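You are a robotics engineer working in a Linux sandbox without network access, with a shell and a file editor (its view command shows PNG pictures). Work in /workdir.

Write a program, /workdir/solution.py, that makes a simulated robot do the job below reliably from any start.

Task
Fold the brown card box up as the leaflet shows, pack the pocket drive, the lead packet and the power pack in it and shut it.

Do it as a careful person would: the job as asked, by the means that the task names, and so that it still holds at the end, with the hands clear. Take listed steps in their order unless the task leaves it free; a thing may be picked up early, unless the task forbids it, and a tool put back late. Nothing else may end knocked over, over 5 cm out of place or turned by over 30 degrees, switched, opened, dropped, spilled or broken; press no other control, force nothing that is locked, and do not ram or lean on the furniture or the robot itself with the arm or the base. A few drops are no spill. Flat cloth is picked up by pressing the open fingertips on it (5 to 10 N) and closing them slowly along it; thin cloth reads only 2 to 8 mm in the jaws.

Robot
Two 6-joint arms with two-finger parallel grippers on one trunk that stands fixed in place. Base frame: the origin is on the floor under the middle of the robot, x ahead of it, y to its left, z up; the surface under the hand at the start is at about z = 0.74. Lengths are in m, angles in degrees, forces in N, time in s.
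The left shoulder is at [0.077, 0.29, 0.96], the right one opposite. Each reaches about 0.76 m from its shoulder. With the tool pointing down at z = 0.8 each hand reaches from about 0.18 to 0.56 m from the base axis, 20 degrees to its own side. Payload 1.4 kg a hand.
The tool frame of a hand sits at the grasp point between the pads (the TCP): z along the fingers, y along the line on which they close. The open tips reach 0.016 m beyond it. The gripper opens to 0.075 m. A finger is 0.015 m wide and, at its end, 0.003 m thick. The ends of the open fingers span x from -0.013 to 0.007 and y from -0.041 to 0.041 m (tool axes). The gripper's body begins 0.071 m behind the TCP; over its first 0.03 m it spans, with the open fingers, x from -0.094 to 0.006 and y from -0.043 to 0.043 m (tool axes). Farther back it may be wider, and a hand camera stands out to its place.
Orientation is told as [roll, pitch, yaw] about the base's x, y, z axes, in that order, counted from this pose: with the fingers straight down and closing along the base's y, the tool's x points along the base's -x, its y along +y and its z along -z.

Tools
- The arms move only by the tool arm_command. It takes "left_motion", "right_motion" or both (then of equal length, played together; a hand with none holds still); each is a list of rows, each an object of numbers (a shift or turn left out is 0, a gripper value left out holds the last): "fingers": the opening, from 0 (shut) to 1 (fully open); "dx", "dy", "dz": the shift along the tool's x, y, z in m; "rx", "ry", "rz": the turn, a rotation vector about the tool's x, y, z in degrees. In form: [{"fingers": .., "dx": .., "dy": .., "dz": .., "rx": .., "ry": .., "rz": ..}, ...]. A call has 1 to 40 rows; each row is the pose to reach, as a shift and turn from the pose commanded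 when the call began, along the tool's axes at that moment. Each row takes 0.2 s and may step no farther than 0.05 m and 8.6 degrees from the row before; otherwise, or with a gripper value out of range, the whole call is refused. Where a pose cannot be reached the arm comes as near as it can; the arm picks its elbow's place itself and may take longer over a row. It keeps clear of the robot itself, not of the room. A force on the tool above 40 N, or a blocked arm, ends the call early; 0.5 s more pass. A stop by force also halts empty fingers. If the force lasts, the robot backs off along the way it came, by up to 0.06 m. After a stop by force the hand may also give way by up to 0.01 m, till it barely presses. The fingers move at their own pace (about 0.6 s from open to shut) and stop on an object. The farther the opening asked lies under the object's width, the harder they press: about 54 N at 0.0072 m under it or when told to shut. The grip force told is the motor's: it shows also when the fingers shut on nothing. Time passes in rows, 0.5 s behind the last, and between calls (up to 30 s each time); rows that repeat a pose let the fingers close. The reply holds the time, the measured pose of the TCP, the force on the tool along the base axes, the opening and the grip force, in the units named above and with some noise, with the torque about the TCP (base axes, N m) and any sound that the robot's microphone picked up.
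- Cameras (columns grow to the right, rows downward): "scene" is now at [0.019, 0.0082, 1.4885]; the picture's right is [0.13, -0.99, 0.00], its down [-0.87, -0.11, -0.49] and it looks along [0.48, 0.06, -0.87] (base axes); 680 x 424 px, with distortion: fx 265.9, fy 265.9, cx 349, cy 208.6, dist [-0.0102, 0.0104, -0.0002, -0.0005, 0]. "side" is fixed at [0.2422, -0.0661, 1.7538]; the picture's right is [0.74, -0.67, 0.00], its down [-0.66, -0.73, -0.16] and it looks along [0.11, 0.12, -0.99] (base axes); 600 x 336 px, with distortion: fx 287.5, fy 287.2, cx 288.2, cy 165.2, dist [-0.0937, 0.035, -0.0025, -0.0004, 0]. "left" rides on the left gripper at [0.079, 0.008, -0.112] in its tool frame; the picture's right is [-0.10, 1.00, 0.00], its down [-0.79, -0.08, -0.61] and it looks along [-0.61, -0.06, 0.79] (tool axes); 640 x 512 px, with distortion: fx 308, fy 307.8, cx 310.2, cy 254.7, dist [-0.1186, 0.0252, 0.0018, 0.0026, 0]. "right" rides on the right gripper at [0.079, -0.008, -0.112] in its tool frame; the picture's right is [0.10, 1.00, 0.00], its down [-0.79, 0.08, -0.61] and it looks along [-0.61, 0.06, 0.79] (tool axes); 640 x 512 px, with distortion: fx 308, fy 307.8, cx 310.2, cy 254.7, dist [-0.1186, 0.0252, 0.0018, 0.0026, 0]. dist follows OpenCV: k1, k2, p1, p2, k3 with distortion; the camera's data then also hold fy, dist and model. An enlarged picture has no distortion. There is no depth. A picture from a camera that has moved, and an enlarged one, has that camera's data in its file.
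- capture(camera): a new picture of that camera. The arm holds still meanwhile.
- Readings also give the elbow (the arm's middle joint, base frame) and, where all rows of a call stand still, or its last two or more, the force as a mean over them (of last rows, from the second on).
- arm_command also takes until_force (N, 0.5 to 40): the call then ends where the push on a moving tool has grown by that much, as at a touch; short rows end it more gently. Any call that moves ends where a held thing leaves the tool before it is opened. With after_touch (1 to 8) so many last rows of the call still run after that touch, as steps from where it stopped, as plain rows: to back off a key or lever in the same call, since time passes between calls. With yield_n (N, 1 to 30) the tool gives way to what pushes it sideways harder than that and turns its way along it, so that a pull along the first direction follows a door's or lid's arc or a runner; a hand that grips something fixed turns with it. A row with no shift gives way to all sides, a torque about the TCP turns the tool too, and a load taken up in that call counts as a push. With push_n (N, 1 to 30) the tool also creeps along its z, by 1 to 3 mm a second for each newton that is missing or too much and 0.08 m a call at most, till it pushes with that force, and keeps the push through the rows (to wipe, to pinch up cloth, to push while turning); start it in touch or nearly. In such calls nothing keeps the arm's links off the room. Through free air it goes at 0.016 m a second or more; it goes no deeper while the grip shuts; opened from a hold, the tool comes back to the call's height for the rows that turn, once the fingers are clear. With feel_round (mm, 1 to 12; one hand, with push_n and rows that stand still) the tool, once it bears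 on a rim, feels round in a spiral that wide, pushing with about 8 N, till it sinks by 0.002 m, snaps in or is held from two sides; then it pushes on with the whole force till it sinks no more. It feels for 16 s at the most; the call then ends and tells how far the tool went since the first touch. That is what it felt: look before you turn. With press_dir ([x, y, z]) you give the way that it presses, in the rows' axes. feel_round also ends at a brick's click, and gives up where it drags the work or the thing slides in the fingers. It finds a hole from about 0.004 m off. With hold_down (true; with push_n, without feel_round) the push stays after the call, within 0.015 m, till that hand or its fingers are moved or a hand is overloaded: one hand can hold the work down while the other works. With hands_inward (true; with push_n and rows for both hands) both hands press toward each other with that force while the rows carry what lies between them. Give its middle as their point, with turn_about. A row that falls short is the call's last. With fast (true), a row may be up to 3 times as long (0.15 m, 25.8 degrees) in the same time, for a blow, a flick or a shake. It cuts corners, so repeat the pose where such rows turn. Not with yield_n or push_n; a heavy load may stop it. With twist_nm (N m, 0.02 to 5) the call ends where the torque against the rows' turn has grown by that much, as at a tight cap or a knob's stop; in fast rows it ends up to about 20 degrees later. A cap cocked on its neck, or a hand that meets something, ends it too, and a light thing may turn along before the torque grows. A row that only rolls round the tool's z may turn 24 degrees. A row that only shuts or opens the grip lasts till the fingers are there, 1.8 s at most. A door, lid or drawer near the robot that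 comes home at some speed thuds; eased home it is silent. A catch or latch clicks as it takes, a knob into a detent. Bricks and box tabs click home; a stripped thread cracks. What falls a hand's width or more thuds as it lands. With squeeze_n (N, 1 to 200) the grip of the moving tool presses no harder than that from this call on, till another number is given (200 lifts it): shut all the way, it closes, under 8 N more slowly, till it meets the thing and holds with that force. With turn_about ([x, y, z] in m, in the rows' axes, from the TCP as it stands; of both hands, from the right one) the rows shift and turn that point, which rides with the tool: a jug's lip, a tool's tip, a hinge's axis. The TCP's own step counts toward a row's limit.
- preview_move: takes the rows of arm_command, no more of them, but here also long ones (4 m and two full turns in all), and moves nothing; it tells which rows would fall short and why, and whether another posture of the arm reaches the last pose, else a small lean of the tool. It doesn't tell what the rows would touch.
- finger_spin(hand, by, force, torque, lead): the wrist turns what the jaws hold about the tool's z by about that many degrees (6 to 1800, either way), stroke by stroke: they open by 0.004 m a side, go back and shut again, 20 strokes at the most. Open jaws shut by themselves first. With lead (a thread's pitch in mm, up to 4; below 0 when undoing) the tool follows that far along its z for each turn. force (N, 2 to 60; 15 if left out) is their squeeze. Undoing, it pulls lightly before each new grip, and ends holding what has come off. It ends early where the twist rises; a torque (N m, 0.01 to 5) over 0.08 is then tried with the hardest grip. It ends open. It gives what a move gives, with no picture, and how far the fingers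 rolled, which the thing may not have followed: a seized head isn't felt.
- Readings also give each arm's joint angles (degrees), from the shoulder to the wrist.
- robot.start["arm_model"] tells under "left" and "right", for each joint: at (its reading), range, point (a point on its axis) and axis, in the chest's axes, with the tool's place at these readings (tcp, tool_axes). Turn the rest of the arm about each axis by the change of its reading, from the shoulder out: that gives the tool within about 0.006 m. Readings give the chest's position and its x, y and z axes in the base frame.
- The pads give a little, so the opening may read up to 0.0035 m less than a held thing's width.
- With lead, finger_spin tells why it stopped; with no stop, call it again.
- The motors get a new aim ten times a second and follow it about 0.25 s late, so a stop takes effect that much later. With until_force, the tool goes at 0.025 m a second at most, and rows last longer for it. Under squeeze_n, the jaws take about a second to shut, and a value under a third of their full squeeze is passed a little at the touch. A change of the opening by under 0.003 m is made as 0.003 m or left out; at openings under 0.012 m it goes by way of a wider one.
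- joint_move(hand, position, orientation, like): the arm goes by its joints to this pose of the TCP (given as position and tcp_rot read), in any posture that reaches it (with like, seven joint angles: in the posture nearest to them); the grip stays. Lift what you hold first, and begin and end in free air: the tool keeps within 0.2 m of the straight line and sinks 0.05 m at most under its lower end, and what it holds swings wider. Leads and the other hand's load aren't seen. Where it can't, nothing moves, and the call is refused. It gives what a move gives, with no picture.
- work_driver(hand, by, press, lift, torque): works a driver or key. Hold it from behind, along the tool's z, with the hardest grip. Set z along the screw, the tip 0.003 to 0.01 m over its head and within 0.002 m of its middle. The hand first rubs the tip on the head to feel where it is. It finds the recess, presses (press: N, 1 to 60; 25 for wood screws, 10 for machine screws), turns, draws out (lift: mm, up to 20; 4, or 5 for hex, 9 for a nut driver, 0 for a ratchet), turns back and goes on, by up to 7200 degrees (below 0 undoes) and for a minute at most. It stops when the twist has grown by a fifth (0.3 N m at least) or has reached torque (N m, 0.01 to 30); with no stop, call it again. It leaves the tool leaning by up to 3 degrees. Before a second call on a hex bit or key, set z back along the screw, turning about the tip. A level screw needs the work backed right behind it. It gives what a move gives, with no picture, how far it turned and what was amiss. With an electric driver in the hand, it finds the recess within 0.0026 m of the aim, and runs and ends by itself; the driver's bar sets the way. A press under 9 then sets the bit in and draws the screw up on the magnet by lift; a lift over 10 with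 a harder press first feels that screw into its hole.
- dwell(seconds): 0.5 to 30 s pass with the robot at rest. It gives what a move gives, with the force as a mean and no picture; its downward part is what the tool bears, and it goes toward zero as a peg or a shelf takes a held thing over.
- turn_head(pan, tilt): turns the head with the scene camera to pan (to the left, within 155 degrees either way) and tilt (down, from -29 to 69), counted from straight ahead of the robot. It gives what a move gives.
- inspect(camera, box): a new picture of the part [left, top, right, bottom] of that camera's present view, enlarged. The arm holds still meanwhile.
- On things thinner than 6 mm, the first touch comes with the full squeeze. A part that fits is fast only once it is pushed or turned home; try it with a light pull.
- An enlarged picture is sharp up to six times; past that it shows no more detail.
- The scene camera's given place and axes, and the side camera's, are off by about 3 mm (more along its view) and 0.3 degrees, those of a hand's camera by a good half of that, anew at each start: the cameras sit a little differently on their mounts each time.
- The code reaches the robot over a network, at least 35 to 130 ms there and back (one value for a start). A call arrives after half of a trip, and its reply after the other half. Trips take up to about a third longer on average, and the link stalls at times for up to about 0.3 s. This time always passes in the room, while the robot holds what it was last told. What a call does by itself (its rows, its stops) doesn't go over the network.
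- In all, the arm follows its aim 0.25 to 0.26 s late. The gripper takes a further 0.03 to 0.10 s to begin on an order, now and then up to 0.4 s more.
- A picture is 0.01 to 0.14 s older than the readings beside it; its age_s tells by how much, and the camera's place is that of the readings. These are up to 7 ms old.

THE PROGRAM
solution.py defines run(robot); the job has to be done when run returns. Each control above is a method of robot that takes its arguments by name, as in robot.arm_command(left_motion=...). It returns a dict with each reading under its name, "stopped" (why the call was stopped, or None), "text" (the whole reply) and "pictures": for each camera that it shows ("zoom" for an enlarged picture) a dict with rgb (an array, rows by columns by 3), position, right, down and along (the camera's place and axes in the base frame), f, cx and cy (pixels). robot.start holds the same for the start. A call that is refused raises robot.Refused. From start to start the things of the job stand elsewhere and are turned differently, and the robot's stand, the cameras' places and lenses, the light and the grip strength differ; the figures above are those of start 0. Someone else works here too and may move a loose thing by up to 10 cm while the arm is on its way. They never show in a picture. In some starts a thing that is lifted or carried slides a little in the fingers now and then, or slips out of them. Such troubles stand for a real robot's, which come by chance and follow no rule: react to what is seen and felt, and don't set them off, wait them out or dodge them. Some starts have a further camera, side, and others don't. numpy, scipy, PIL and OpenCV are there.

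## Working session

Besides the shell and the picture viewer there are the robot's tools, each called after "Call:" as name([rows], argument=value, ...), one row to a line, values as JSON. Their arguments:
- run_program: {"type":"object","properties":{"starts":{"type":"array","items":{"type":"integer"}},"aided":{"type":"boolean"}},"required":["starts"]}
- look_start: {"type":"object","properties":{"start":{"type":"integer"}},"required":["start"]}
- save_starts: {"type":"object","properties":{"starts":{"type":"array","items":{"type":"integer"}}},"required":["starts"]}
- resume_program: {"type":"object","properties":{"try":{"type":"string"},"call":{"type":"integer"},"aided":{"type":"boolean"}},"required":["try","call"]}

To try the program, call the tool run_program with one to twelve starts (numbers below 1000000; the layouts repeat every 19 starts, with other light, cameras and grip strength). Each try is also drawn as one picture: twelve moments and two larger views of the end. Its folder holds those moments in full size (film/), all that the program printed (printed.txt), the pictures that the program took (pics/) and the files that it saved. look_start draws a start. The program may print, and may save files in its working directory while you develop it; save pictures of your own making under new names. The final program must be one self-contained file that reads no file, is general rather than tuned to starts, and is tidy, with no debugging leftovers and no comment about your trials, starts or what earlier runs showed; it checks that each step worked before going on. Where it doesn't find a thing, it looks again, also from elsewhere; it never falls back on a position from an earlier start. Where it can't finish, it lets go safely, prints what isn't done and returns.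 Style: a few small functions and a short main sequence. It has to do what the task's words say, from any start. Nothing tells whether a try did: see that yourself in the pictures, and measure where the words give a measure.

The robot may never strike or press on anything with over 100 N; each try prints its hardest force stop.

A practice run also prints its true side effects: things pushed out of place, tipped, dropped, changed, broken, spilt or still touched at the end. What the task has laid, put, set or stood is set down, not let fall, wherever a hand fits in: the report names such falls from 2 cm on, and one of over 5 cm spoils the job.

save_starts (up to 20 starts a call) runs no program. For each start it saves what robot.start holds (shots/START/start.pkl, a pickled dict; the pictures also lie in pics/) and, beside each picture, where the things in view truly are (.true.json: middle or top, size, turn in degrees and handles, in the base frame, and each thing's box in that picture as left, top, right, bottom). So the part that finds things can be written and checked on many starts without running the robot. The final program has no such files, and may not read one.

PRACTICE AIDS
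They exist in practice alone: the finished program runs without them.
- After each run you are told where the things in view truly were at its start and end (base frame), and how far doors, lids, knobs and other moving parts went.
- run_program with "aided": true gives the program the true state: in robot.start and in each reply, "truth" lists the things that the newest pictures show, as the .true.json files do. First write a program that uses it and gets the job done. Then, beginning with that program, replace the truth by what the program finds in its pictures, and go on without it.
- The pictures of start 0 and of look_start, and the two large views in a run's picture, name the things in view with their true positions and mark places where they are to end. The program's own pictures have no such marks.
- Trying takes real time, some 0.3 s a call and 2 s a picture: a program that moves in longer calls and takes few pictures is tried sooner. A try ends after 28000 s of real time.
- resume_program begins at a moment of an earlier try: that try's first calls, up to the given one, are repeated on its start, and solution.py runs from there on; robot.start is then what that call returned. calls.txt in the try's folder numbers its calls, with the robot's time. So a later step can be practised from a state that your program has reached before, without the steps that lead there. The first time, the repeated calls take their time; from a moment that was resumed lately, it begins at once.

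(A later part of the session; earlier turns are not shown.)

```bash
cd /workdir; cat dev/src/40_vision.py
```

```text
# ---------------------------------------------------------------- seeing

def project(lens, camera, points):
    local = (points - camera[:3, 3]) @ camera[:3, :3]
    return local[..., :2] / np.maximum(local[..., 2:], 0.01) * lens['f'] + (lens['cx'], lens['cy'])


class View:
    """A picture as brightness, redness and yellowness beyond the mat's; blank behind the arms."""

    def __init__(self, picture, camera, balls):
        self.lens, self.camera = picture, camera
        logs = np.log(cv2.GaussianBlur(picture['rgb'].astype(np.float32), (0, 0), 0.9) + 6)
        self.colour = logs @ np.float32([[1 / 3, 1, 0], [1 / 3, -1, 1], [1 / 3, 0, -1]])
        green = (self.colour[..., 2] - self.colour[..., 1] > 0.17) & (self.colour[..., 1] < 0) & (self.colour[..., 0] > 4)
        self.colour -= np.median(self.colour[green], 0) if green.mean() > 0.02 else np.float32((4.8, -0.18, 0.06))
        depths = (balls[:, :3] - camera[:3, 3]) @ camera[:3, 2]
        for ball, depth in zip(balls, depths):
            if depth > 2.5 * ball[3] + 0.02:
                centre = self.pixels(ball[:3]).astype(int).tolist()
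                cv2.circle(self.colour, centre, int((ball[3] + 0.003) / depth * picture['f']), [np.nan] * 3, -1)

    def pixels(self, points):
        return project(self.lens, self.camera, points)

    def without(self, blocks):
        """The same view, blank where these blocks show."""
        view = copy.copy(self)
        view.colour = self.colour.copy()
        for corners in block_corners(blocks):
            cv2.fillConvexPoly(view.colour, cv2.convexHull(self.pixels(corners).astype(np.int32)), [np.nan] * 3)
        return view

    def sample(self, pixels):
        return cv2.remap(self.colour, pixels.astype(np.float32), None, cv2.INTER_LINEAR, borderValue=[np.nan] * 3)


def take_view(rig, camera, points):
    """A picture of the part of a camera's field that holds these points."""
    frame = rig.head if camera == 'scene' else rig.arms[camera].camera(rig.joints(camera))
    lens = rig.lenses[camera]
    pixels, size = project(lens, frame, points), np.array(lens['rgb'].shape[1::-1])
    half = size * min((np.ptp(pixels, axis=0) / size).max() * 0.55, 0.5)
    middle = np.clip((pixels.min(0) + pixels.max(0)) / 2, half, size - half)
    reply = rig.robot.inspect(camera=camera, box=np.r_[middle - half, middle + half].astype(int).tolist())
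    balls = np.concatenate([rig.arms[hand].balls(rig.tool(hand), rig.reading[f'{hand}_width'])[1] for hand in HANDS])
    return View(reply['pictures']['zoom'], frame, balls)


def outline_samples(step=0.005):
    """Points along each panel's outline, with the panel's number and the outward direction."""
    samples = []
    for number, (*_, outline) in enumerate(PANELS.values()):
        sense = np.sign(cv2.contourArea(outline.astype(np.float32), True))
        for a, b in zip(outline, np.roll(outline, -1, 0)):
            count = int(np.linalg.norm(b - a) / step)
            outward = unit(((b - a)[1], (a - b)[0], 0)) * sense
            samples += [(number, (*(a + (b - a) * (k + 0.5) / count), CARD / 2), outward) for k in range(count)]
    return [np.array(column) for column in zip(*samples)]


OWNER, OUTLINE, OUTWARD = outline_samples()


def outline_points(frames, local=OUTLINE):
    frames = np.array(list(frames.values()))[OWNER]
    return np.einsum('nij,nj->ni', frames[:, :3, :3], local) + frames[:, :3, 3]


def visible_edges(view, frames, blockers):
    """Which outline samples show as edges, where on the card they lie, their pixels and normals."""
    axes = np.array(list(frames.values()))[OWNER, :3, :3]
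    points, outward = outline_points(frames), np.einsum('nij,nj->ni', axes, OUTWARD)
    sight = view.camera[:3, 3] - points
    face = np.sign((sight * axes[:, :, 2]).sum(1)) * ((sight * outward).sum(1) < 0)
    local = OUTLINE + np.outer(face, Z * CARD / 2)
    blocks = [panel_block(name, frame) for name, frame in frames.items()] + list(blockers)
    into, halves = inv(np.array([block[0] for block in blocks])), np.array([block[1] for block in blocks])[:, None]
    covered = (np.abs(carry(into, points + outward * 0.0035)) < halves).all(-1)
    start = carry(into, points + unit(sight) * 0.005)
    ray = carry(into, view.camera[:3, 3])[:, None] - start + 1e-12
    a, b = (halves - start) / ray, (-halves - start) / ray
    covered |= np.maximum(np.minimum(a, b).max(-1), 0) < np.minimum(np.maximum(a, b).min(-1), 1)
    covered[OWNER, np.arange(len(OWNER))] = False
    points = outline_points(frames, local)
    pixels = view.pixels(points)
    along = view.pixels(points + np.cross(axes[:, :, 2], outward) * 0.001) - pixels
    normals = unit(along[:, ::-1] * (1, -1) + 1e-9)
    normals *= np.sign((normals * (view.pixels(points + outward * 0.001) - pixels)).sum(1))[:, None]
    return ~covered.any(0), local, pixels, normals


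def like_card(colour):
    return ramp(np.abs(colour[..., 1] - 0.38), 0.17, 0.11) * ramp(colour[..., 2], 0.04, 0.12)


def edge_strength(view, pixels, normals, reach):
    """For each whole offset along the normals, how much the picture looks like an edge of card."""
    offsets = np.arange(-reach - 3, reach + 4)
    colours = view.sample(pixels[:, None] + normals[:, None] * offsets[:, None])
    step = np.linalg.norm((colours[:, 2:-4] - colours[:, 4:-2]) * (0.6, 2, 1), axis=-1)
    return like_card(colours[:, :-6]) * step / (step + 0.12)


def fit_edges(views, scene, spread, reaches, blockers=()):
    """Fit the values that `scene` turns into panel frames; also give the share of edges found."""
    values = np.zeros(len(spread))
    for reach in reaches:
        frames, matches, expected = scene(values), [], 0
        for view in views:
            shown, local, pixels, normals = visible_edges(view, frames, blockers)
            strength = edge_strength(view, pixels, normals, reach)
            shown &= np.isfinite(strength[:, reach])
            strength = np.nan_to_num(strength)
            best = (strength * (1 - 0.3 * np.linspace(-1, 1, 2 * reach + 1) ** 2))[:, 1:-1].argmax(1) + 1
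            before, peak, after = np.take_along_axis(strength, best[:, None] + [-1, 0, 1], 1).T
            offset = best - reach + np.clip((before - after) / (2 * (before + after - 2 * peak) - 1e-6), -1, 1)
            found = shown & (peak > 0.35)
            matches.append((view, found, local, (pixels + normals * offset[:, None])[found], normals[found]))
            expected += shown.sum()

        def residual(values):
            frames = scene(values)
            return np.concatenate([((view.pixels(outline_points(frames, local)[found]) - goal) * normals).sum(1)
                                   for view, found, local, goal, normals in matches])

        misfit, scale = residual(values), reach / 3
        slope = np.array([residual(values + step) - misfit for step in np.diag(spread) * 1e-3]).T * 1e3
        change = np.zeros(len(spread))
        for _ in range(5):
            weight = 0.1 / (scale ** 2 + (misfit + slope @ change) ** 2)
            change = -np.linalg.solve(slope.T @ (slope * weight[:, None]) + np.eye(len(spread)),
                                      slope.T @ (weight * misfit) + values / spread)
        values = values + change * spread
    return values, (np.abs(misfit + slope @ change) < 2).sum() / max(expected, 1)


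def edge_score(views, frames, blockers, reach=2):
    """How well the pictures bear out the edges of these panel frames."""
    score = 0
    for view in views:
        shown, _, pixels, normals = visible_edges(view, frames, blockers)
        score += np.nansum(edge_strength(view, pixels, normals, reach).max(1)[shown] - 0.4)
    return score


def with_relief(colours, step):
    """Add to a map's colours how much fine print is brighter than its ground, and that darker than all round it."""
    fine, wide = (np.ones((2 * round(radius / step) + 1,) * 2, np.uint8) for radius in (0.006, 0.035))
    ground = cv2.morphologyEx(np.nan_to_num(colours[..., 0], nan=1), cv2.MORPH_OPEN, fine)
    return np.dstack([colours, colours[..., 0] - ground, cv2.morphologyEx(ground, cv2.MORPH_BLACKHAT, wide)])


def locate(view, parts, near, reach, turns, step):
    """The level pose around `near` at which each part's silhouette stands out most in its likeness."""
    size = int((max(np.linalg.norm(corners, axis=-1).max() for _, corners in parts) * 1.2 + 0.03) / step)
    count, eye, results = int(reach / step), view.camera[:3, 3], []
    axis = np.arange(-size - count, size + count + 1) * step
    ground = np.stack(np.meshgrid(axis + near[0, 3], axis + near[1, 3], near[2, 3]), -1)[:, :, 0]
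    colours = with_relief(view.sample(view.pixels(ground)), step)
    pictures = [np.nan_to_num(likeness(colours)).astype(np.float32) for likeness, _ in parts]
    for angle in turns:
        fit = 1
        for picture, (_, corners) in zip(pictures, parts):
            points = carry(near @ pose(turn(Z, angle)), corners)
            shadows = eye + (points - eye) * (near[2, 3] - eye[2]) / (points[..., 2:] - eye[2])
            mask = np.zeros((2 * size + 1,) * 2, np.float32)
            for shadow in np.round(((shadows - near[:3, 3])[..., :2] / step + size) * 8).astype(np.int32):
                cv2.fillConvexPoly(mask, cv2.convexHull(shadow), 1.0, shift=3)
            ring = cv2.dilate(mask, np.ones((2 * round(0.006 / step) + 1,) * 2)) - mask
            contrast = mask / max(mask.sum(), 1) - ring / max(ring.sum(), 1)
            fit = fit * np.maximum(cv2.matchTemplate(picture, contrast, cv2.TM_CCORR), 0)
        _, score, _, (column, row) = cv2.minMaxLoc(fit)
        results.append((score, (column - count) * step, (row - count) * step, angle))
    score, x, y, angle = max(results)
    return shifted(near @ pose(turn(Z, angle)), (x, y, 0)), score


def ramp(value, none, full):
    return np.clip((value - none) / (full - none), 0, 1)


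def like_mat(colour):
    return ramp(np.hypot(colour[..., 1], colour[..., 2]), 0.14, 0.08)


def like_orange(colour):
    return ramp(colour[..., 1], 0.45, 0.6) * ramp(colour[..., 2], 0.2, 0.35)


def like_blue(colour):
    return ramp(colour[..., 1], -0.15, -0.4) * ramp(colour[..., 2], -0.2, -0.45)


def like_plain(colour, tint=0.1):
    return ramp(np.hypot(colour[..., 1] - 0.15, colour[..., 2] + 0.08), 2 * tint, tint)


def like_white(colour):
    return like_plain(colour) * ramp(colour[..., 0], -0.7, 0.4)


def like_print(colour):
    return like_plain(colour, 0.15) * ramp(colour[..., 3], 0.15, 0.7)


def like_black(colour):
    return like_plain(colour, 0.22) * ramp(colour[..., 4], 0.25, 0.7)


def slab(low, high, width, bottom, top):
    return np.array([list(itertools.product((low, high), (-width / 2, width / 2), (bottom, top)))]) / 1000


# Each thing's size, the score from which it counts as seen, and the parts that it is known by.
THINGS = {
    'pocket drive': ((0.098, 0.054, 0.017), 0.05, [(like_orange, slab(-48, 48, 53, 2, 16)),
                                                   (like_plain, slab(-40, 40, 42, 17, 17))]),
    'lead packet': ((0.1, 0.042, 0.022), 0.05, [(like_white, slab(-28, 50, 42, 0, 22)),
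                                                (like_blue, slab(-50, -28, 42, 22, 22))]),
    'power pack': ((0.06, 0.042, 0.026), 0.18, [(like_black, slab(-30, 30, 42, 0, 26)),
                                                (like_print, slab(-21, 21, 24, 26, 26))])}


def square(frame, half, height=0.0):
    return frame[:3, 3] + np.array(list(itertools.product((-half, half), (-half, half), (0, height))))


def spot_thing(rig, view, name, near, reach, swing):
    """A thing's pose on its base and its score, searched around a pose."""
    if name == 'power pack':
        view = view.without([rig.things['pocket drive']] if 'pocket drive' in rig.things else [])
    for reach, turns, step in ((reach, range(-swing, swing + 1, 8), 0.003), (0.012, range(-8, 9, 2), 0.001)):
        near, score = locate(view, THINGS[name][2], near, reach, turns, step)
    return near, score


def find_blank(rig):
    """Find the flat blank and, by it, how the head's camera truly sits."""
    ahead = flat_pose(0.42, 0, 0)
    view = take_view(rig, 'scene', square(ahead, 0.33))
    rough = locate(view, [(like_card, card_corners(flat_box(np.eye(4))))], ahead, 0.2, range(-42, 43, 3), 0.003)[0]
    view = take_view(rig, 'scene', card_corners(flat_box(rough)).reshape(-1, 3))
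    values, share = fit_edges([view], lambda values: panel_frames(flat_box(rough @ twist(values))),
                              [0.02, 0.02, 0.006, 0.006, 0.006, 0.1], (16, 10, 6, 4, 3), [rig.fixtures['plate']])
    if share < 0.6:
        raise Setback('the flat box is not in view')
    seen = rough @ twist(values)
    rig.box = flat_box(flat_pose(seen[0, 3], seen[1, 3], yaw_of(seen)))
    rig.head = rig.place @ inv(seen) @ rig.head
    return share


def fence_mat(rig, near, far, right, left):
    """Note the free part of the mat, and keep the hands off what stands round it."""
    rig.mat = near, far, right, left

    def board(x, y):
        frame, half = between((0, y, -0.1), (0.4, 1, 0.5))
        return pose(turn(Y, 20), (x, 0, TABLE)) @ frame, half

    rig.fixtures.update(leaflet=board(far, right + 0.01), poster=board(far - 0.05, left + 0.02),
                        leads=between((0, left + 0.04, 0), (2, 1, TABLE + 0.01)),
                        hub=between((0, left + 0.14, 0), (2, 1, TABLE + 0.1)))


def find_mat(rig):
    """Measure the mat between its side edges and up to the leaflet behind the blank."""
    corners = card_corners(rig.box).reshape(-1, 3)
    xs, ys = (rig.place[i, 3] + np.arange(low, 0.42, 0.002) for i, low in enumerate((-0.1, -0.42)))
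    ground = np.stack(np.meshgrid(xs, ys, [TABLE], indexing='ij'), -1)[:, :, 0]
    view = take_view(rig, 'scene', ground[::20, ::20].reshape(-1, 3))
    green = like_mat(view.sample(view.pixels(ground))) > 0.5
    across = ys[green[xs < corners[:, 0].max()].mean(0) > 0.15]
    middle = np.median(across[[0, -1]]) if len(across) else np.nan
    if not 0.45 < np.ptp(across if len(across) else 0) < 0.57:
        raise Setback('the mat is not in view')
    bare = green[:, np.abs(ys - middle) < 0.18].mean(1) < 0.15
    far = xs[(bare & (xs > corners[:, 0].max() - 0.01)).argmax()]
    fence_mat(rig, corners[:, 0].min(), max(far, corners[:, 0].max()), across[0], across[-1])
    TRACE('mat', np.array(rig.mat) * 1e3)


def find_table(rig):
    """Find the blank and the mat; where they don't show, turn the head and look again."""
    for glance in (0, 58), (15, 50), (-15, 66), None:
        try:
            find_blank(rig)
            return find_mat(rig)
        except Setback:
            if not glance:
                raise
            rig.turn_head(*glance)


def sighting(rig, hand, search):
    """The joints and the true pose of a hand's camera, measured on the flat blank."""
    view = take_view(rig, hand, card_corners(rig.box).reshape(-1, 3))

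    def scene(values):
        return panel_frames(flat_box(view.camera @ twist(values) @ inv(view.camera) @ rig.place))

    starts = [np.radians((0, 0, 0, a, b, 0)) for a, b in itertools.product(np.arange(-search, search + 1), repeat=2)]
    first = max(starts, key=lambda values: edge_score([view], scene(values), (), 5))
    values, share = fit_edges([view], lambda values: scene(values + first), [0.012] * 3 + [0.05] * 3,
                              (24, 16, 12, 8, 6, 4, 3, 3), [rig.fixtures['plate']])
    return (rig.joints(hand), view.camera @ inv(twist(values + first))), share


def survey_poses(rig, hand, count=7):
    """Widely different tool poses from which a hand's camera sees the blank."""
    arm = rig.arms[hand]
    tools = pose(orientations(45)[0], carry(rig.place, (0.03, 0.03 * SIGN[hand], 0)), carry(arm.mount, (0, -0.09, 0.3)))
    slack, balls = arm.balls(tools, MAX_OPENING)
    tools = tools[(slack > 10) & ((tools @ arm.mount)[:, 2, 2] < -0.4)
                  & (crowding(balls, obstacles(rig, rig.box), others=standing(rig, OTHER[hand])) <= 0)]
    joints = arm.inverse(tools)[0] * (2, 2, 2, 1, 1, 0.6)
    picks = [np.linalg.norm(joints - joints.mean(0), axis=1).argmin()]
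    while len(picks) < count:
        picks.append(np.linalg.norm(joints[:, None] - joints[picks], axis=-1).min(1).argmax())
    return tools[picks[:1] + sorted(picks[1:], key=lambda k: SIGN[hand] * joints[k, 5])]


def calibrate(rig, hand):
    """Learn where a hand truly is for its readings, by looking at the blank from several poses."""
    arm, samples = rig.arms[hand], []
    arm.errors = 0 * arm.errors
    for tool in [*survey_poses(rig, hand), rest_pose(hand)]:
        travel(rig, hand, tool)
        rig.play()
        sample, share = sighting(rig, hand, 3 if samples else 8)
        if share > 0.6:
            samples.append(sample)
            misfits = arm.calibrate(samples)
    while len(samples) >= 4 and misfits.max() > 0.002:
        TRACE('misfits', misfits * 1e3)
        del samples[misfits.argmax()]
        misfits = arm.calibrate(samples)
    if len(samples) < 4:
        raise Setback(f'the {hand} hand does not see the box')
    TRACE('misfits', misfits * 1e3)


def look_at_box(rig, box):
    corners = card_corners(box).reshape(-1, 3)
    points = np.concatenate([corners + 0.03 * sense for sense in (1, -1)] + [square(box['floor'], 0.1, 0.07)])
    return [take_view(rig, camera, points) for camera in ('scene',) + HANDS]


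def match_box(rig, box, outcomes):
    """The state near this one, with one of the outcomes, that fits new pictures best, and the share of edges found."""
    views, blockers = look_at_box(rig, box), [rig.fixtures['plate'], *rig.things.values()]

    def changed(values):
        return {**box, 'floor': box['floor'] @ flat_pose(*values[:3], 0),
                **{name: box[name] + change for name, change in zip(loose, values[3:])}}

    for bend, slack, reaches in ((0.5, 5, (16, 10, 6)), (6, 2, (8, 5, 4)), (6, 2, (5, 4, 3))):
        box = max(({**box, **outcome} for outcome in outcomes),
                  key=lambda guess: edge_score(views, panel_frames(guess), blockers, slack))
        loose = loose_creases(box)
        values, share = fit_edges(views, lambda values: panel_frames(changed(values)),
                                  [0.01, 0.01, 3] + [bend] * len(loose), reaches, blockers)
        box = changed(values)
    return share, box


def observe(rig, outcomes=({},)):
    """Measure where the box is and how far its creases are bent, given what may have changed."""
    share, box = match_box(rig, rig.box, outcomes)
    if share < 0.6:
        TRACE('poor', share)
        wide = take_view(rig, 'scene', square(rig.place @ pose(place=0.07 * X), 0.3))
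        shapes = [card_corners({**state, 'floor': np.eye(4)}) for state in (box, rig.box)]
        place, _ = max((locate(wide, [(like_card, shape)], rig.place, 0.14, range(-45, 46, 3), 0.003) for shape in shapes),
                       key=lambda found: found[1])
        share, box = max((share, box), match_box(rig, {**rig.box, 'floor': place}, outcomes), key=lambda found: found[0])
    if share < 0.4:
        raise Setback('the box is not in view')
    rig.set_box(box)
    TRACE('observe', rig, share)


def note_thing(rig, name, frame):
    half = np.array(THINGS[name][0]) / 2
    rig.things[name] = flat_pose(*frame[:2, 3], yaw_of(frame), TABLE + half[2]), half


def footing(rig, name):
    frame, half = rig.things[name]
    return shifted(frame, -Z * half[2])


def views_from_all_round(rig, points):
    """Yield views of these points: from the three cameras as they stand, then from the hands held over the mat."""
    for camera in ('scene',) + HANDS:
        yield take_view(rig, camera, points)
    for hand in HANDS:
        views = []
        for tool in survey_poses(rig, hand, 3):
            travel(rig, hand, tool)
            rig.play()
            views.append(take_view(rig, hand, points))
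        park(rig, hand)
        yield from views


def find_things(rig, *names):
    """Search for things near their last places and then all over the mat, in one view after another."""
    middle, names = flat_pose(np.mean(rig.mat[:2]), np.mean(rig.mat[2:]), 0), list(names)
    for view in views_from_all_round(rig, square(middle, 0.34)):
        for name in names[:]:
            last = [(footing(rig, name), 0.12)] if name in rig.things else []
            for near, reach in last + [(middle, 0.36)]:
                frame, score = spot_thing(rig, view, name, near, reach, 180)
                TRACE('thing', rig, name, view.camera[2, 3] > 1.3, score, frame)
                if score > THINGS[name][1]:
                    note_thing(rig, name, frame)
                    names.remove(name)
                    break
        if not names:
            return
    raise Setback(f'the {names[0]} is not in view')
```

```bash
cd /workdir; sed -n 1,380p dev/src/50_skills.py
```

```text
# ---------------------------------------------------------------- handling the card

ABOVE = 0.07
FLEX = 0.0002  # m per N that the fingertips give way unseen by the joints
PINCH = np.array([0, 0, 0.005])
SKEWS = -20, -10, 0, 10, 20


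def TRACE(*a):
    pass


def rest_pose(hand):
    return pose(turn(Z, -SIGN[hand] * 62) @ turn(Y, -33) @ DOWN, (0.3, SIGN[hand] * 0.28, 1.03))


def park(rig, *hands):
    for hand in hands:
        travel(rig, hand, rest_pose(hand))
    rig.play()
    for hand in rig.adrift.intersection(hands):
        rig.jump(hand, rig.aim[hand])


def back_off(rig):
    """Let go of everything and take both hands up and away, even if they are stopped on the way."""
    for widest_first in True, False, True, False:
        rig.queue, rig.adrift = {hand: [] for hand in HANDS}, set(HANDS)
        with contextlib.suppress(Setback, rig.robot.Refused):
            for width, hand in sorted(((rig.reading[f'{hand}_width'], hand) for hand in HANDS), reverse=widest_first):
                tool = rig.tool(hand)
                if np.linalg.norm(mismatch(tool, rest_pose(hand))[:3]) > 0.03:
                    rig.add(hand, tool, 0.008)
                    rig.stay(hand, 4, MAX_OPENING if width > 0.005 else 0.014)
                    rig.add(hand, raised(tool @ pose(place=-0.04 * Z), 0.02), 0.015)
                    rig.align()
            return park(rig, *HANDS)


def finger_point(opening, side):
    """The end of one finger's pad, in the tool frame."""
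    return TIP + np.multiply.outer(side * opening / 2, Y)


def set_on(tools, height, opening=0.0):
    """The poses moved up or down until the fingers' lowest point is at that height."""
    finger = hand_balls(opening)[:FINGER_BALLS]
    lowest = (carry(tools, finger[:, :3])[..., 2] - finger[:, 3]).min(-1)
    return pose(place=np.multiply.outer(height - lowest, Z)) @ tools


def raised(tools, height=ABOVE):
    return shifted(tools, Z * height)


def bending(box, crease, angle, step=15):
    """States from a crease's present angle on to the given one."""
    return [{**box, crease: a} for a in np.linspace(box[crease], angle, int(abs(angle - box[crease]) / step) + 2)]


def through(box, creases, *stages):
    """States from the present one through stages, each with an angle for every crease named."""
    now = [box[crease] for crease in creases]
    return [box] + [{**box, **dict(zip(creases, np.maximum(now, stage)))} for stage in stages]


def frames_of(panel, states):
    return np.array([panel_frames(state)[panel] for state in states])


def follow(rig, hand, path, forces, points=TIP, openings=None, stride=3):
    """Follow a path against about these forces, learning from the lag how hard to push."""
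    arm, extra, last = rig.arms[hand], 0 * Z, len(path) - 1
    points = np.broadcast_to(points, (len(path), 3))
    for k in list(range(len(path))) + [last]:
        force, point = forces[k] + extra, points[k]
        rig.add(hand, shifted(path[k], force * FLEX), 0.008, None if openings is None else openings[k], force, point)
        if (last - k) % stride == 0:
            rig.play()
            lag = carry(path[k], point) - carry(rig.tool(hand), point) + force * FLEX
            levers = arm.levers(rig.joints(hand), point)
            give = levers.T @ (levers / STIFFNESS[:, None]) + np.eye(3) * 0.0005
            extra = extra + 0.9 * np.linalg.solve(give, lag)
            extra *= min(1, (1.5 + 0.4 * np.linalg.norm(forces[k])) / np.linalg.norm(extra))
            TRACE('push', k, lag @ rig.place[:3, :3] * 1e3, force @ rig.place[:3, :3], rig.reading[f'{hand}_width'] * 1e3)
            if np.linalg.norm(lag) > 0.02:
                raise Setback(f'something blocks the {hand} hand')


def plan_hold(rig, hand, panel, spots, path, opening, states):
    """A pose in which the shut fingers press a panel down at one of the spots, clear of the other hand's path."""
    others, aimed = (swept(rig, OTHER[hand], tools, opening) for tools in (path, commanded(rig, OTHER[hand], path)))
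    grid, up = orientations(45)
    frame = panel_frames(states[-1])[panel]
    middles = carry(frame, [(*spot, CARD / 2) for spot in spots])
    tools = np.concatenate([set_on(pose(grid, middle, TIP), middle[2] + CARD / 2) for middle in middles])
    touch = FRONT + ('left front ear', 'right front ear') if panel == 'wall top' else (panel,)
    taste = np.concatenate([0.5 * degrees_between(up, Z) + 8 * rank for rank in range(len(spots))])
    states = states[:1] + states[3:]
    paths = np.stack([raised(tools)] + [tools] * (len(states) - 1), 1)
    best, least = None, np.inf
    for index, cost in itertools.islice(ranked(rig, hand, paths, taste, 0, states, touch, others), 40):
        if cost > least - 3:
            break
        aims = commanded(rig, hand, [tools[index]], 25)
        cost += 100 * crowding(rig.arms[hand].balls(aims, 0)[1], {}, others=aimed)[0] ** 2
        if cost < least and allowed(rig, hand, aims):
            best, least = tools[index], cost
    return best, least


def holding(hand, panel='floor', x=0.0):
    """The panel and the spots on it where the other hand may hold the box down for this one."""
    return panel, [(x, -SIGN[hand] * y) for y in (0, 0.025, 0.05)]


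def choose_with_hold(rig, hand, paths, taste, opening, states, touch, held, others=None, load=0):
    """The best path for one hand together with a pose in which the other holds the box down."""
    best, hold, least, tried = None, None, np.inf, []
    for index, cost in ranked(rig, hand, paths, taste, opening, states, touch, others):
        if cost + 10 > least or len(tried) > 7:
            break
        if (all((paths[index, 1, :3, :3] * rotation).sum() < 2.9 for rotation in tried)
                and allowed(rig, hand, commanded(rig, hand, paths[index, -2:0:-2], load))):
            tried.append(paths[index, 1, :3, :3])
            tool, extra = plan_hold(rig, OTHER[hand], *held, paths[index], opening, states) if held else (None, 0)
            if cost + extra < least:
                best, hold, least = index, tool, cost + extra
    if best is None:
        raise Setback(f'the hands have no clear way to the {touch[0]}')
    rig.effort = max(rig.effort, least)
    TRACE('plan', rig, hand, touch[0], least, paths[best], hold)
    return best, hold


def line_up(rig, hand, start, opening, hold, force=22):
    """Bring one hand to the start of its path while the other presses the box down."""
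    travel(rig, OTHER[hand], raised(hold), 0)
    travel(rig, hand, start, opening)
    if force:
        press(rig, OTHER[hand], hold, force)


def press(rig, hand, hold, force=22):
    rig.add(hand, raised(hold, 0.008), 0.02)
    rig.add(hand, [raised(hold, 0.001), hold], 0.004, force=[0 * Z, -force * Z])
    rig.stay(OTHER[hand], len(rig.queue[hand]) - len(rig.queue[OTHER[hand]]) - 5)


def lift_off(rig, hand, hold):
    rig.align()
    rig.add(hand, hold, 0.01)
    rig.add(hand, raised(hold), 0.025)


def plan_pry(rig, hand, ear, spot, normal, angle):
    """The path on which the lowest corner of one pad leans on a flat ear's edge and lifts it by friction."""
    opening, outward = 0.04, rig.place[:3, :3] @ unit((*normal, 0))
    along = np.cross(outward, Z)
    states = [{**rig.box, ear: a} for a in [0] * 3 + list(np.linspace(0, angle, 7))]
    frames = frames_of(ear, states)
    paths, taste, points = [], [], []
    for side, lean, tilt, sense in itertools.product((1, -1), (7, 15), range(10, 46, 5), (1, -1)):
        rotation = (turn(Z, -12 * sense) @ turn(along, -lean) @ turn(outward, tilt * sense)
                    @ np.array([-side * along, side * outward, -Z]).T)
        point = finger_point(opening, side) - X * 0.005 * np.sign(rotation[2, 0])
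        edge = carry(frames, (*spot, 0.0))
        edge[:3] += np.outer((0.007, 0.007, 0.005), outward) + np.outer((ABOVE, 0.007, 0), Z)
        paths.append(np.concatenate([pose(rotation, edge, point), [pose(rotation, edge[-1] + outward * 0.025, point)]]))
        taste.append(0.6 * abs(tilt - 15) + 3 * (lean - 7))
        points.append(point)
    paths = np.array(paths)
    paths = np.concatenate([paths, raised(paths[:, -1:], 0.04)], 1)
    best, hold = choose_with_hold(rig, hand, paths, np.array(taste), opening, states + [rig.box] * 2, (ear,), holding(hand))
    return paths[best], hold, points[best], frames[:, :3, :3] @ unit((*normal, 0)), frames[:, :3, 2]


def pry(rig, hand, ear, spot, normal, angle):
    """Lift a flat ear by its edge; if the pad slips off early, set it on again with another push."""
    path, hold, point, outward, upward = plan_pry(rig, hand, ear, spot, normal, angle)
    line_up(rig, hand, path[0], 0.04, hold)
    for push in 7.5, 9, 6, 10:
        rig.add(hand, path[1], 0.02)
        rig.play()
        rig.add(OTHER[hand], hold, 0.002, force=0.5 * push * outward[3] - 22 * Z)
        rig.add(hand, path[[2, 3, 3, 3, 3, 3]], 0.008, point=point,
                force=-np.outer((0, 0.5, 1, 1, 1, 1), push * outward[3]) - np.outer((3, 3, 3, 2, 1, 0.5), Z))
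        forces = np.array([[0.5], [1.1]] + [[1.5]] * 4) * upward[4:] - np.linspace(push, 7, 6)[:, None] * outward[4:]
        rig.add(hand, path[4], 0.003, point=point, force=forces[0])
        rig.add(hand, path[5:7], 0.006, point=point, force=forces[1:3])
        rig.play()
        lag = np.linalg.norm(carry(rig.tool(hand), point) - carry(path[6], point))
        TRACE('pry', push, lag * 1e3)
        if lag < 0.011:
            rig.add(hand, path[7:10], 0.006, point=point, force=forces[3:])
            rig.stay(hand, 2)
            break
        rig.add(hand, raised(path[1], 0.02), 0.02)
    rig.add(hand, path[10:], 0.02)
    lift_off(rig, OTHER[hand], hold)
    park(rig, hand, OTHER[hand])


def overlap(panel, frame, tools):
    """How far each ball of the shut fingers reaches through a panel from below, and how far from its crease."""
    _, point, axis, outline = PANELS[panel]
    finger, rim = hand_balls(0)[:FINGER_BALLS], ConvexHull(outline).equations
    local, radii = carry(inv(frame) @ tools, finger[:, :3]), finger[:, 3]
    beyond = np.maximum((local[..., :2] @ rim[:, :2].T + rim[:, 2]).max(-1), 0)
    depths = np.where(beyond < radii, local[..., 2] + np.sqrt(np.abs(radii ** 2 - beyond ** 2)), -0.01)
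    return depths, np.abs((local - point) @ np.cross(axis, Z))


def deepest(panel, frame, poses, count):
    """For each candidate, the greatest share from 0 to 1 at which its pose stays clear under a panel."""
    shares = np.zeros(count)
    for step in 0.5 ** np.arange(1, 6):
        shares += step * (overlap(panel, frame, poses(shares + step))[0].max(-1) < 0.0005)
    return shares


def under_edge(panel, frame, rotations, edge, outward, depth=0.011):
    """Poses with the fingertips hooked under a panel's edge, how steeply they stand to it, and their lever."""
    def hooked(shares):
        slopes = np.radians(128 * (1 - shares))
        reach = np.outer(np.cos(slopes), outward) + np.outer(np.sin(slopes), Z)
        tools = pose(rotations, carry(frame, np.r_[edge, 0] - depth * reach), TIP)
        tools[:, 2, 3] = np.maximum(tools[:, 2, 3], set_on(tools, TABLE + 0.0015)[:, 2, 3])
        return tools

    shares = deepest(panel, frame, hooked, len(rotations))
    tools = hooked(shares)
    depths, levers = overlap(panel, frame, tools)
    lever = np.where(depths > depths.max(-1, keepdims=True) - 0.002, levers, 1).min(-1)
    return tools, np.where(carry(inv(frame) @ tools, TIP)[:, 2] < 0, 128 * (1 - shares), 180), lever


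def under_raised(panel, frame, floor, rotations, edge, outward):
    """Poses with the fingertips on the table under a raised panel, and how far under it they get (0 to 1)."""
    def planted(shares):
        return set_on(pose(rotations, carry(floor, np.r_[edge, 0] - np.outer(shares, 0.02 * outward)), TIP), TABLE + 0.0015)

    shares = deepest(panel, frame, planted, len(rotations))
    return planted(shares), shares


def plan_fold(rig, hand, panel, edges, states, held, touch, sprung):
    """The path on which the shut fingers get under a panel at one of the edges and push it through the states."""
    grid, up = orientations()
    frames, paths, taste, pushes = frames_of(panel, states), [], [], []
    for edge, outward in edges:
        outward = unit((*outward, 0))
        near = (up @ frames[0, :3, :3] @ outward > -0.4) & (rig.arms[hand].inverse(
            pose(grid, carry(frames[0], (*edge, 0)), TIP))[1] > 0)
        steps, slopes, levers = map(np.array, zip(*(under_edge(panel, frame, grid[near], edge, outward) for frame in frames)))
        cost = 0.3 * degrees_between(up[near], Z) + 0.006 * (slopes ** 2).mean(0) + 2 / np.maximum(levers.min(0), 0.01)
        if sprung:
            steps[0], shares = under_raised(panel, frames[0], rig.place, grid[near], edge, outward)
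            cost += np.where((shares > 0.4) & (slopes[0] < 75), 60 * (1 - shares) + 3 * np.maximum(slopes[0] - 60, 0), np.inf)
        outside = shifted(steps[0], (0.018 + 0.012 * sprung) * unit(frames[0, :3, :3] @ (outward - Z * (not sprung)) * (1, 1, 0)))
        away = shifted(steps[-1], -0.018 * frames[-1, :3, 2])
        paths.append(np.stack([raised(outside), outside, *steps, away, raised(away)], 1))
        taste.append(np.where((slopes[0] > 105) | (slopes[1:].max(0) > 95), np.inf, cost))
        pushes.append(frames[:, :3, 2] - np.clip(slopes.T / 40 - 1, 0, 1)[..., None] * (frames[:, :3, :3] @ outward))
    paths, states = np.concatenate(paths), states[:1] * 2 + states + states[-1:] * 2
    best, hold = choose_with_hold(rig, hand, paths, np.concatenate(taste) - 45, 0, states, (panel, *touch), held)
    return paths[best], hold, np.concatenate(pushes)[best]


def fold(rig, hand, panel, edges, states, force, dwell=4, held=None, touch=(), sprung=False):
    """Push a panel through the states, at last with that force, and let the crease set."""
    path, hold, pushes = plan_fold(rig, hand, panel, edges, states, held or holding(hand), touch, sprung)
    line_up(rig, hand, path[0], 0, hold, 0 if sprung else 22)
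    rig.add(hand, path[1], 0.02)
    rig.add(hand, path[2], 0.008)
    if sprung:
        rig.add(hand, raised(path[2], -0.003), 0.003, force=-8 * Z)
        rig.align()
        high, flat = frames_of(held[0], states[:2])
        rig.add(OTHER[hand], pose(hold[:3, :3], carry(high @ inv(flat) @ hold, TIP) + 0.006 * Z, TIP), 0.02)
        rig.add(OTHER[hand], raised(hold, 0.008), 0.007)
        press(rig, OTHER[hand], hold)
        rig.align()
    follow(rig, hand, path[3:-2], pushes[1:] * force * np.linspace(0.4, 1, len(pushes) - 1)[:, None])
    rig.wait(dwell)
    rig.add(hand, path[-2], 0.008)
    rig.add(hand, path[-1], 0.02)
    lift_off(rig, OTHER[hand], hold)
    park(rig, hand, OTHER[hand])


def plan_pinch(rig, hand, panel, spots, states, held=None, swing=0, skews=(0,), touch=(), others=None, load=0):
    """The path on which the fingers pinch a panel and take it through the states.

    Where the panel swings round the line of the pinch, the hand follows only a part of that turn."""
    frames, paths, taste = frames_of(panel, states), [], []
    for (rank, spot), flip, skew, slip in itertools.product(enumerate(spots), (90, -90), skews,
                                                            (0.4, 0.6, 0.8) if swing else (0,)):
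        turns = np.add.outer(np.arange(0.0, 360, 10), np.linspace(0, -slip * swing, len(states)))
        rotations = (frames[:, :3, :3] @ turn(PANELS[panel][2], skew)
                     @ turn(Z, turns.ravel()).reshape(*turns.shape, 3, 3) @ turn(X, flip))
        tools = pose(rotations, carry(frames, (*spot, CARD / 2)), PINCH)[rotations[..., 2, 2].max(1) < -0.4]
        backed = tools[:, [0, -1]] @ pose(place=-0.05 * Z)
        paths.append(np.concatenate([backed[:, :1], tools, backed[:, 1:]], 1))
        taste.append(0.5 * degrees_between(-tools[..., :3, 2], Z).mean(1) + abs(skew) + 20 * slip + 5 * rank)
    paths = np.concatenate(paths)
    states = states[:1] + states + states[-1:]
    best, hold = choose_with_hold(rig, hand, paths, np.concatenate(taste), 0.025, states, (panel, *touch), held, others, load)
    return paths[best], hold


def take_hold(rig, hand, path, squeeze):
    rig.add(hand, path[1], 0.015)
    rig.align()
    rig.stay(hand, 4, 0)
    rig.play(squeeze_n=squeeze)


def let_go(rig, hand, tool):
    rig.add(hand, tool, 0.008)
    rig.stay(hand, 3, 0.025)
    rig.add(hand, tool @ pose(place=-0.05 * Z), 0.02)


def directions(path, point=PINCH):
    return unit(np.gradient(carry(path, point), axis=0))


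def ear_spot(ear):
    return np.sign(PANELS[ear][3][0]) * (0.1036, 0.123)


def raise_side(rig, side, angle):
    """Pinch a side's upright back ear and swing the side up by it."""
    hand = side.split()[0]
    ear = f'{hand} back ear'
    states = bending({**rig.box, ear: 90}, side, angle, 12)
    swing = SIGN[hand] * (rig.box[side] - angle)
    path, hold = plan_pinch(rig, hand, ear, [ear_spot(ear)], states, holding(hand), swing, SKEWS)
    line_up(rig, hand, path[0], 0.025, hold)
    take_hold(rig, hand, path, 10)
    forces = directions(path[1:-1]) * np.linspace(4, 3 + angle / 15, len(states))[:, None]
    follow(rig, hand, path[2:-1], forces[1:], PINCH)
    rig.wait(4)
    rig.add(hand, path[-2:-4:-1], 0.008)
    let_go(rig, hand, path[max(len(path) - 5, 1)])
    lift_off(rig, OTHER[hand], hold)
    park(rig, hand, OTHER[hand])


def way_to(start, goal):
    """Level poses from one to another, close enough together to be checked."""
    change = inv(start) @ goal
    count = int(max(abs(yaw_of(change)) / 15, np.linalg.norm(change[:3, 3]) / 0.03)) + 2
    return [start @ flat_pose(*change[:2, 3] * s, yaw_of(change) * s, 0) for s in np.linspace(0, 1, count)]


def slide_box(rig, hand, panel, spots, goal):
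    """Pinch an upright panel and slide the whole box by it."""
    states = [{**rig.box, 'floor': place} for place in way_to(rig.place, goal)]
    path, _ = plan_pinch(rig, hand, panel, spots, states, skews=SKEWS)
    travel(rig, hand, path[0], 0.025)
    take_hold(rig, hand, path, 30)
    rig.add(hand, path[2:-1], 0.012)
    rig.stay(hand, 2)
    let_go(rig, hand, path[-2])
    rig.set_box(states[-1])
    park(rig, hand)


def tip_floor(rig, hand, panel, spots, held, angle, force, touch=()):
    """Bend a flat wall's crease: one hand presses that wall down, the other swings the floor up."""
    wall = held[0]
    states = [{**state, 'floor': rig.place @ hinge(wall, -state[wall])}
              for state in bending({**rig.box, wall: 0}, wall, angle, 10)]
    rim = np.concatenate([outline_points(panel_frames(state)) for state in states])
    rig.effort = 4000 * (PLATE[1][0] + 0.005 - rim[rim[:, 2] > PLATE[0][2], 0].min(initial=1))
    if rig.effort > 100:
        raise Setback('the card has no room to swing')
    swing = SIGN[hand] * angle * wall.endswith('side') + np.sign(PANELS[panel][1][1]) * angle * (wall == 'back wall')
```

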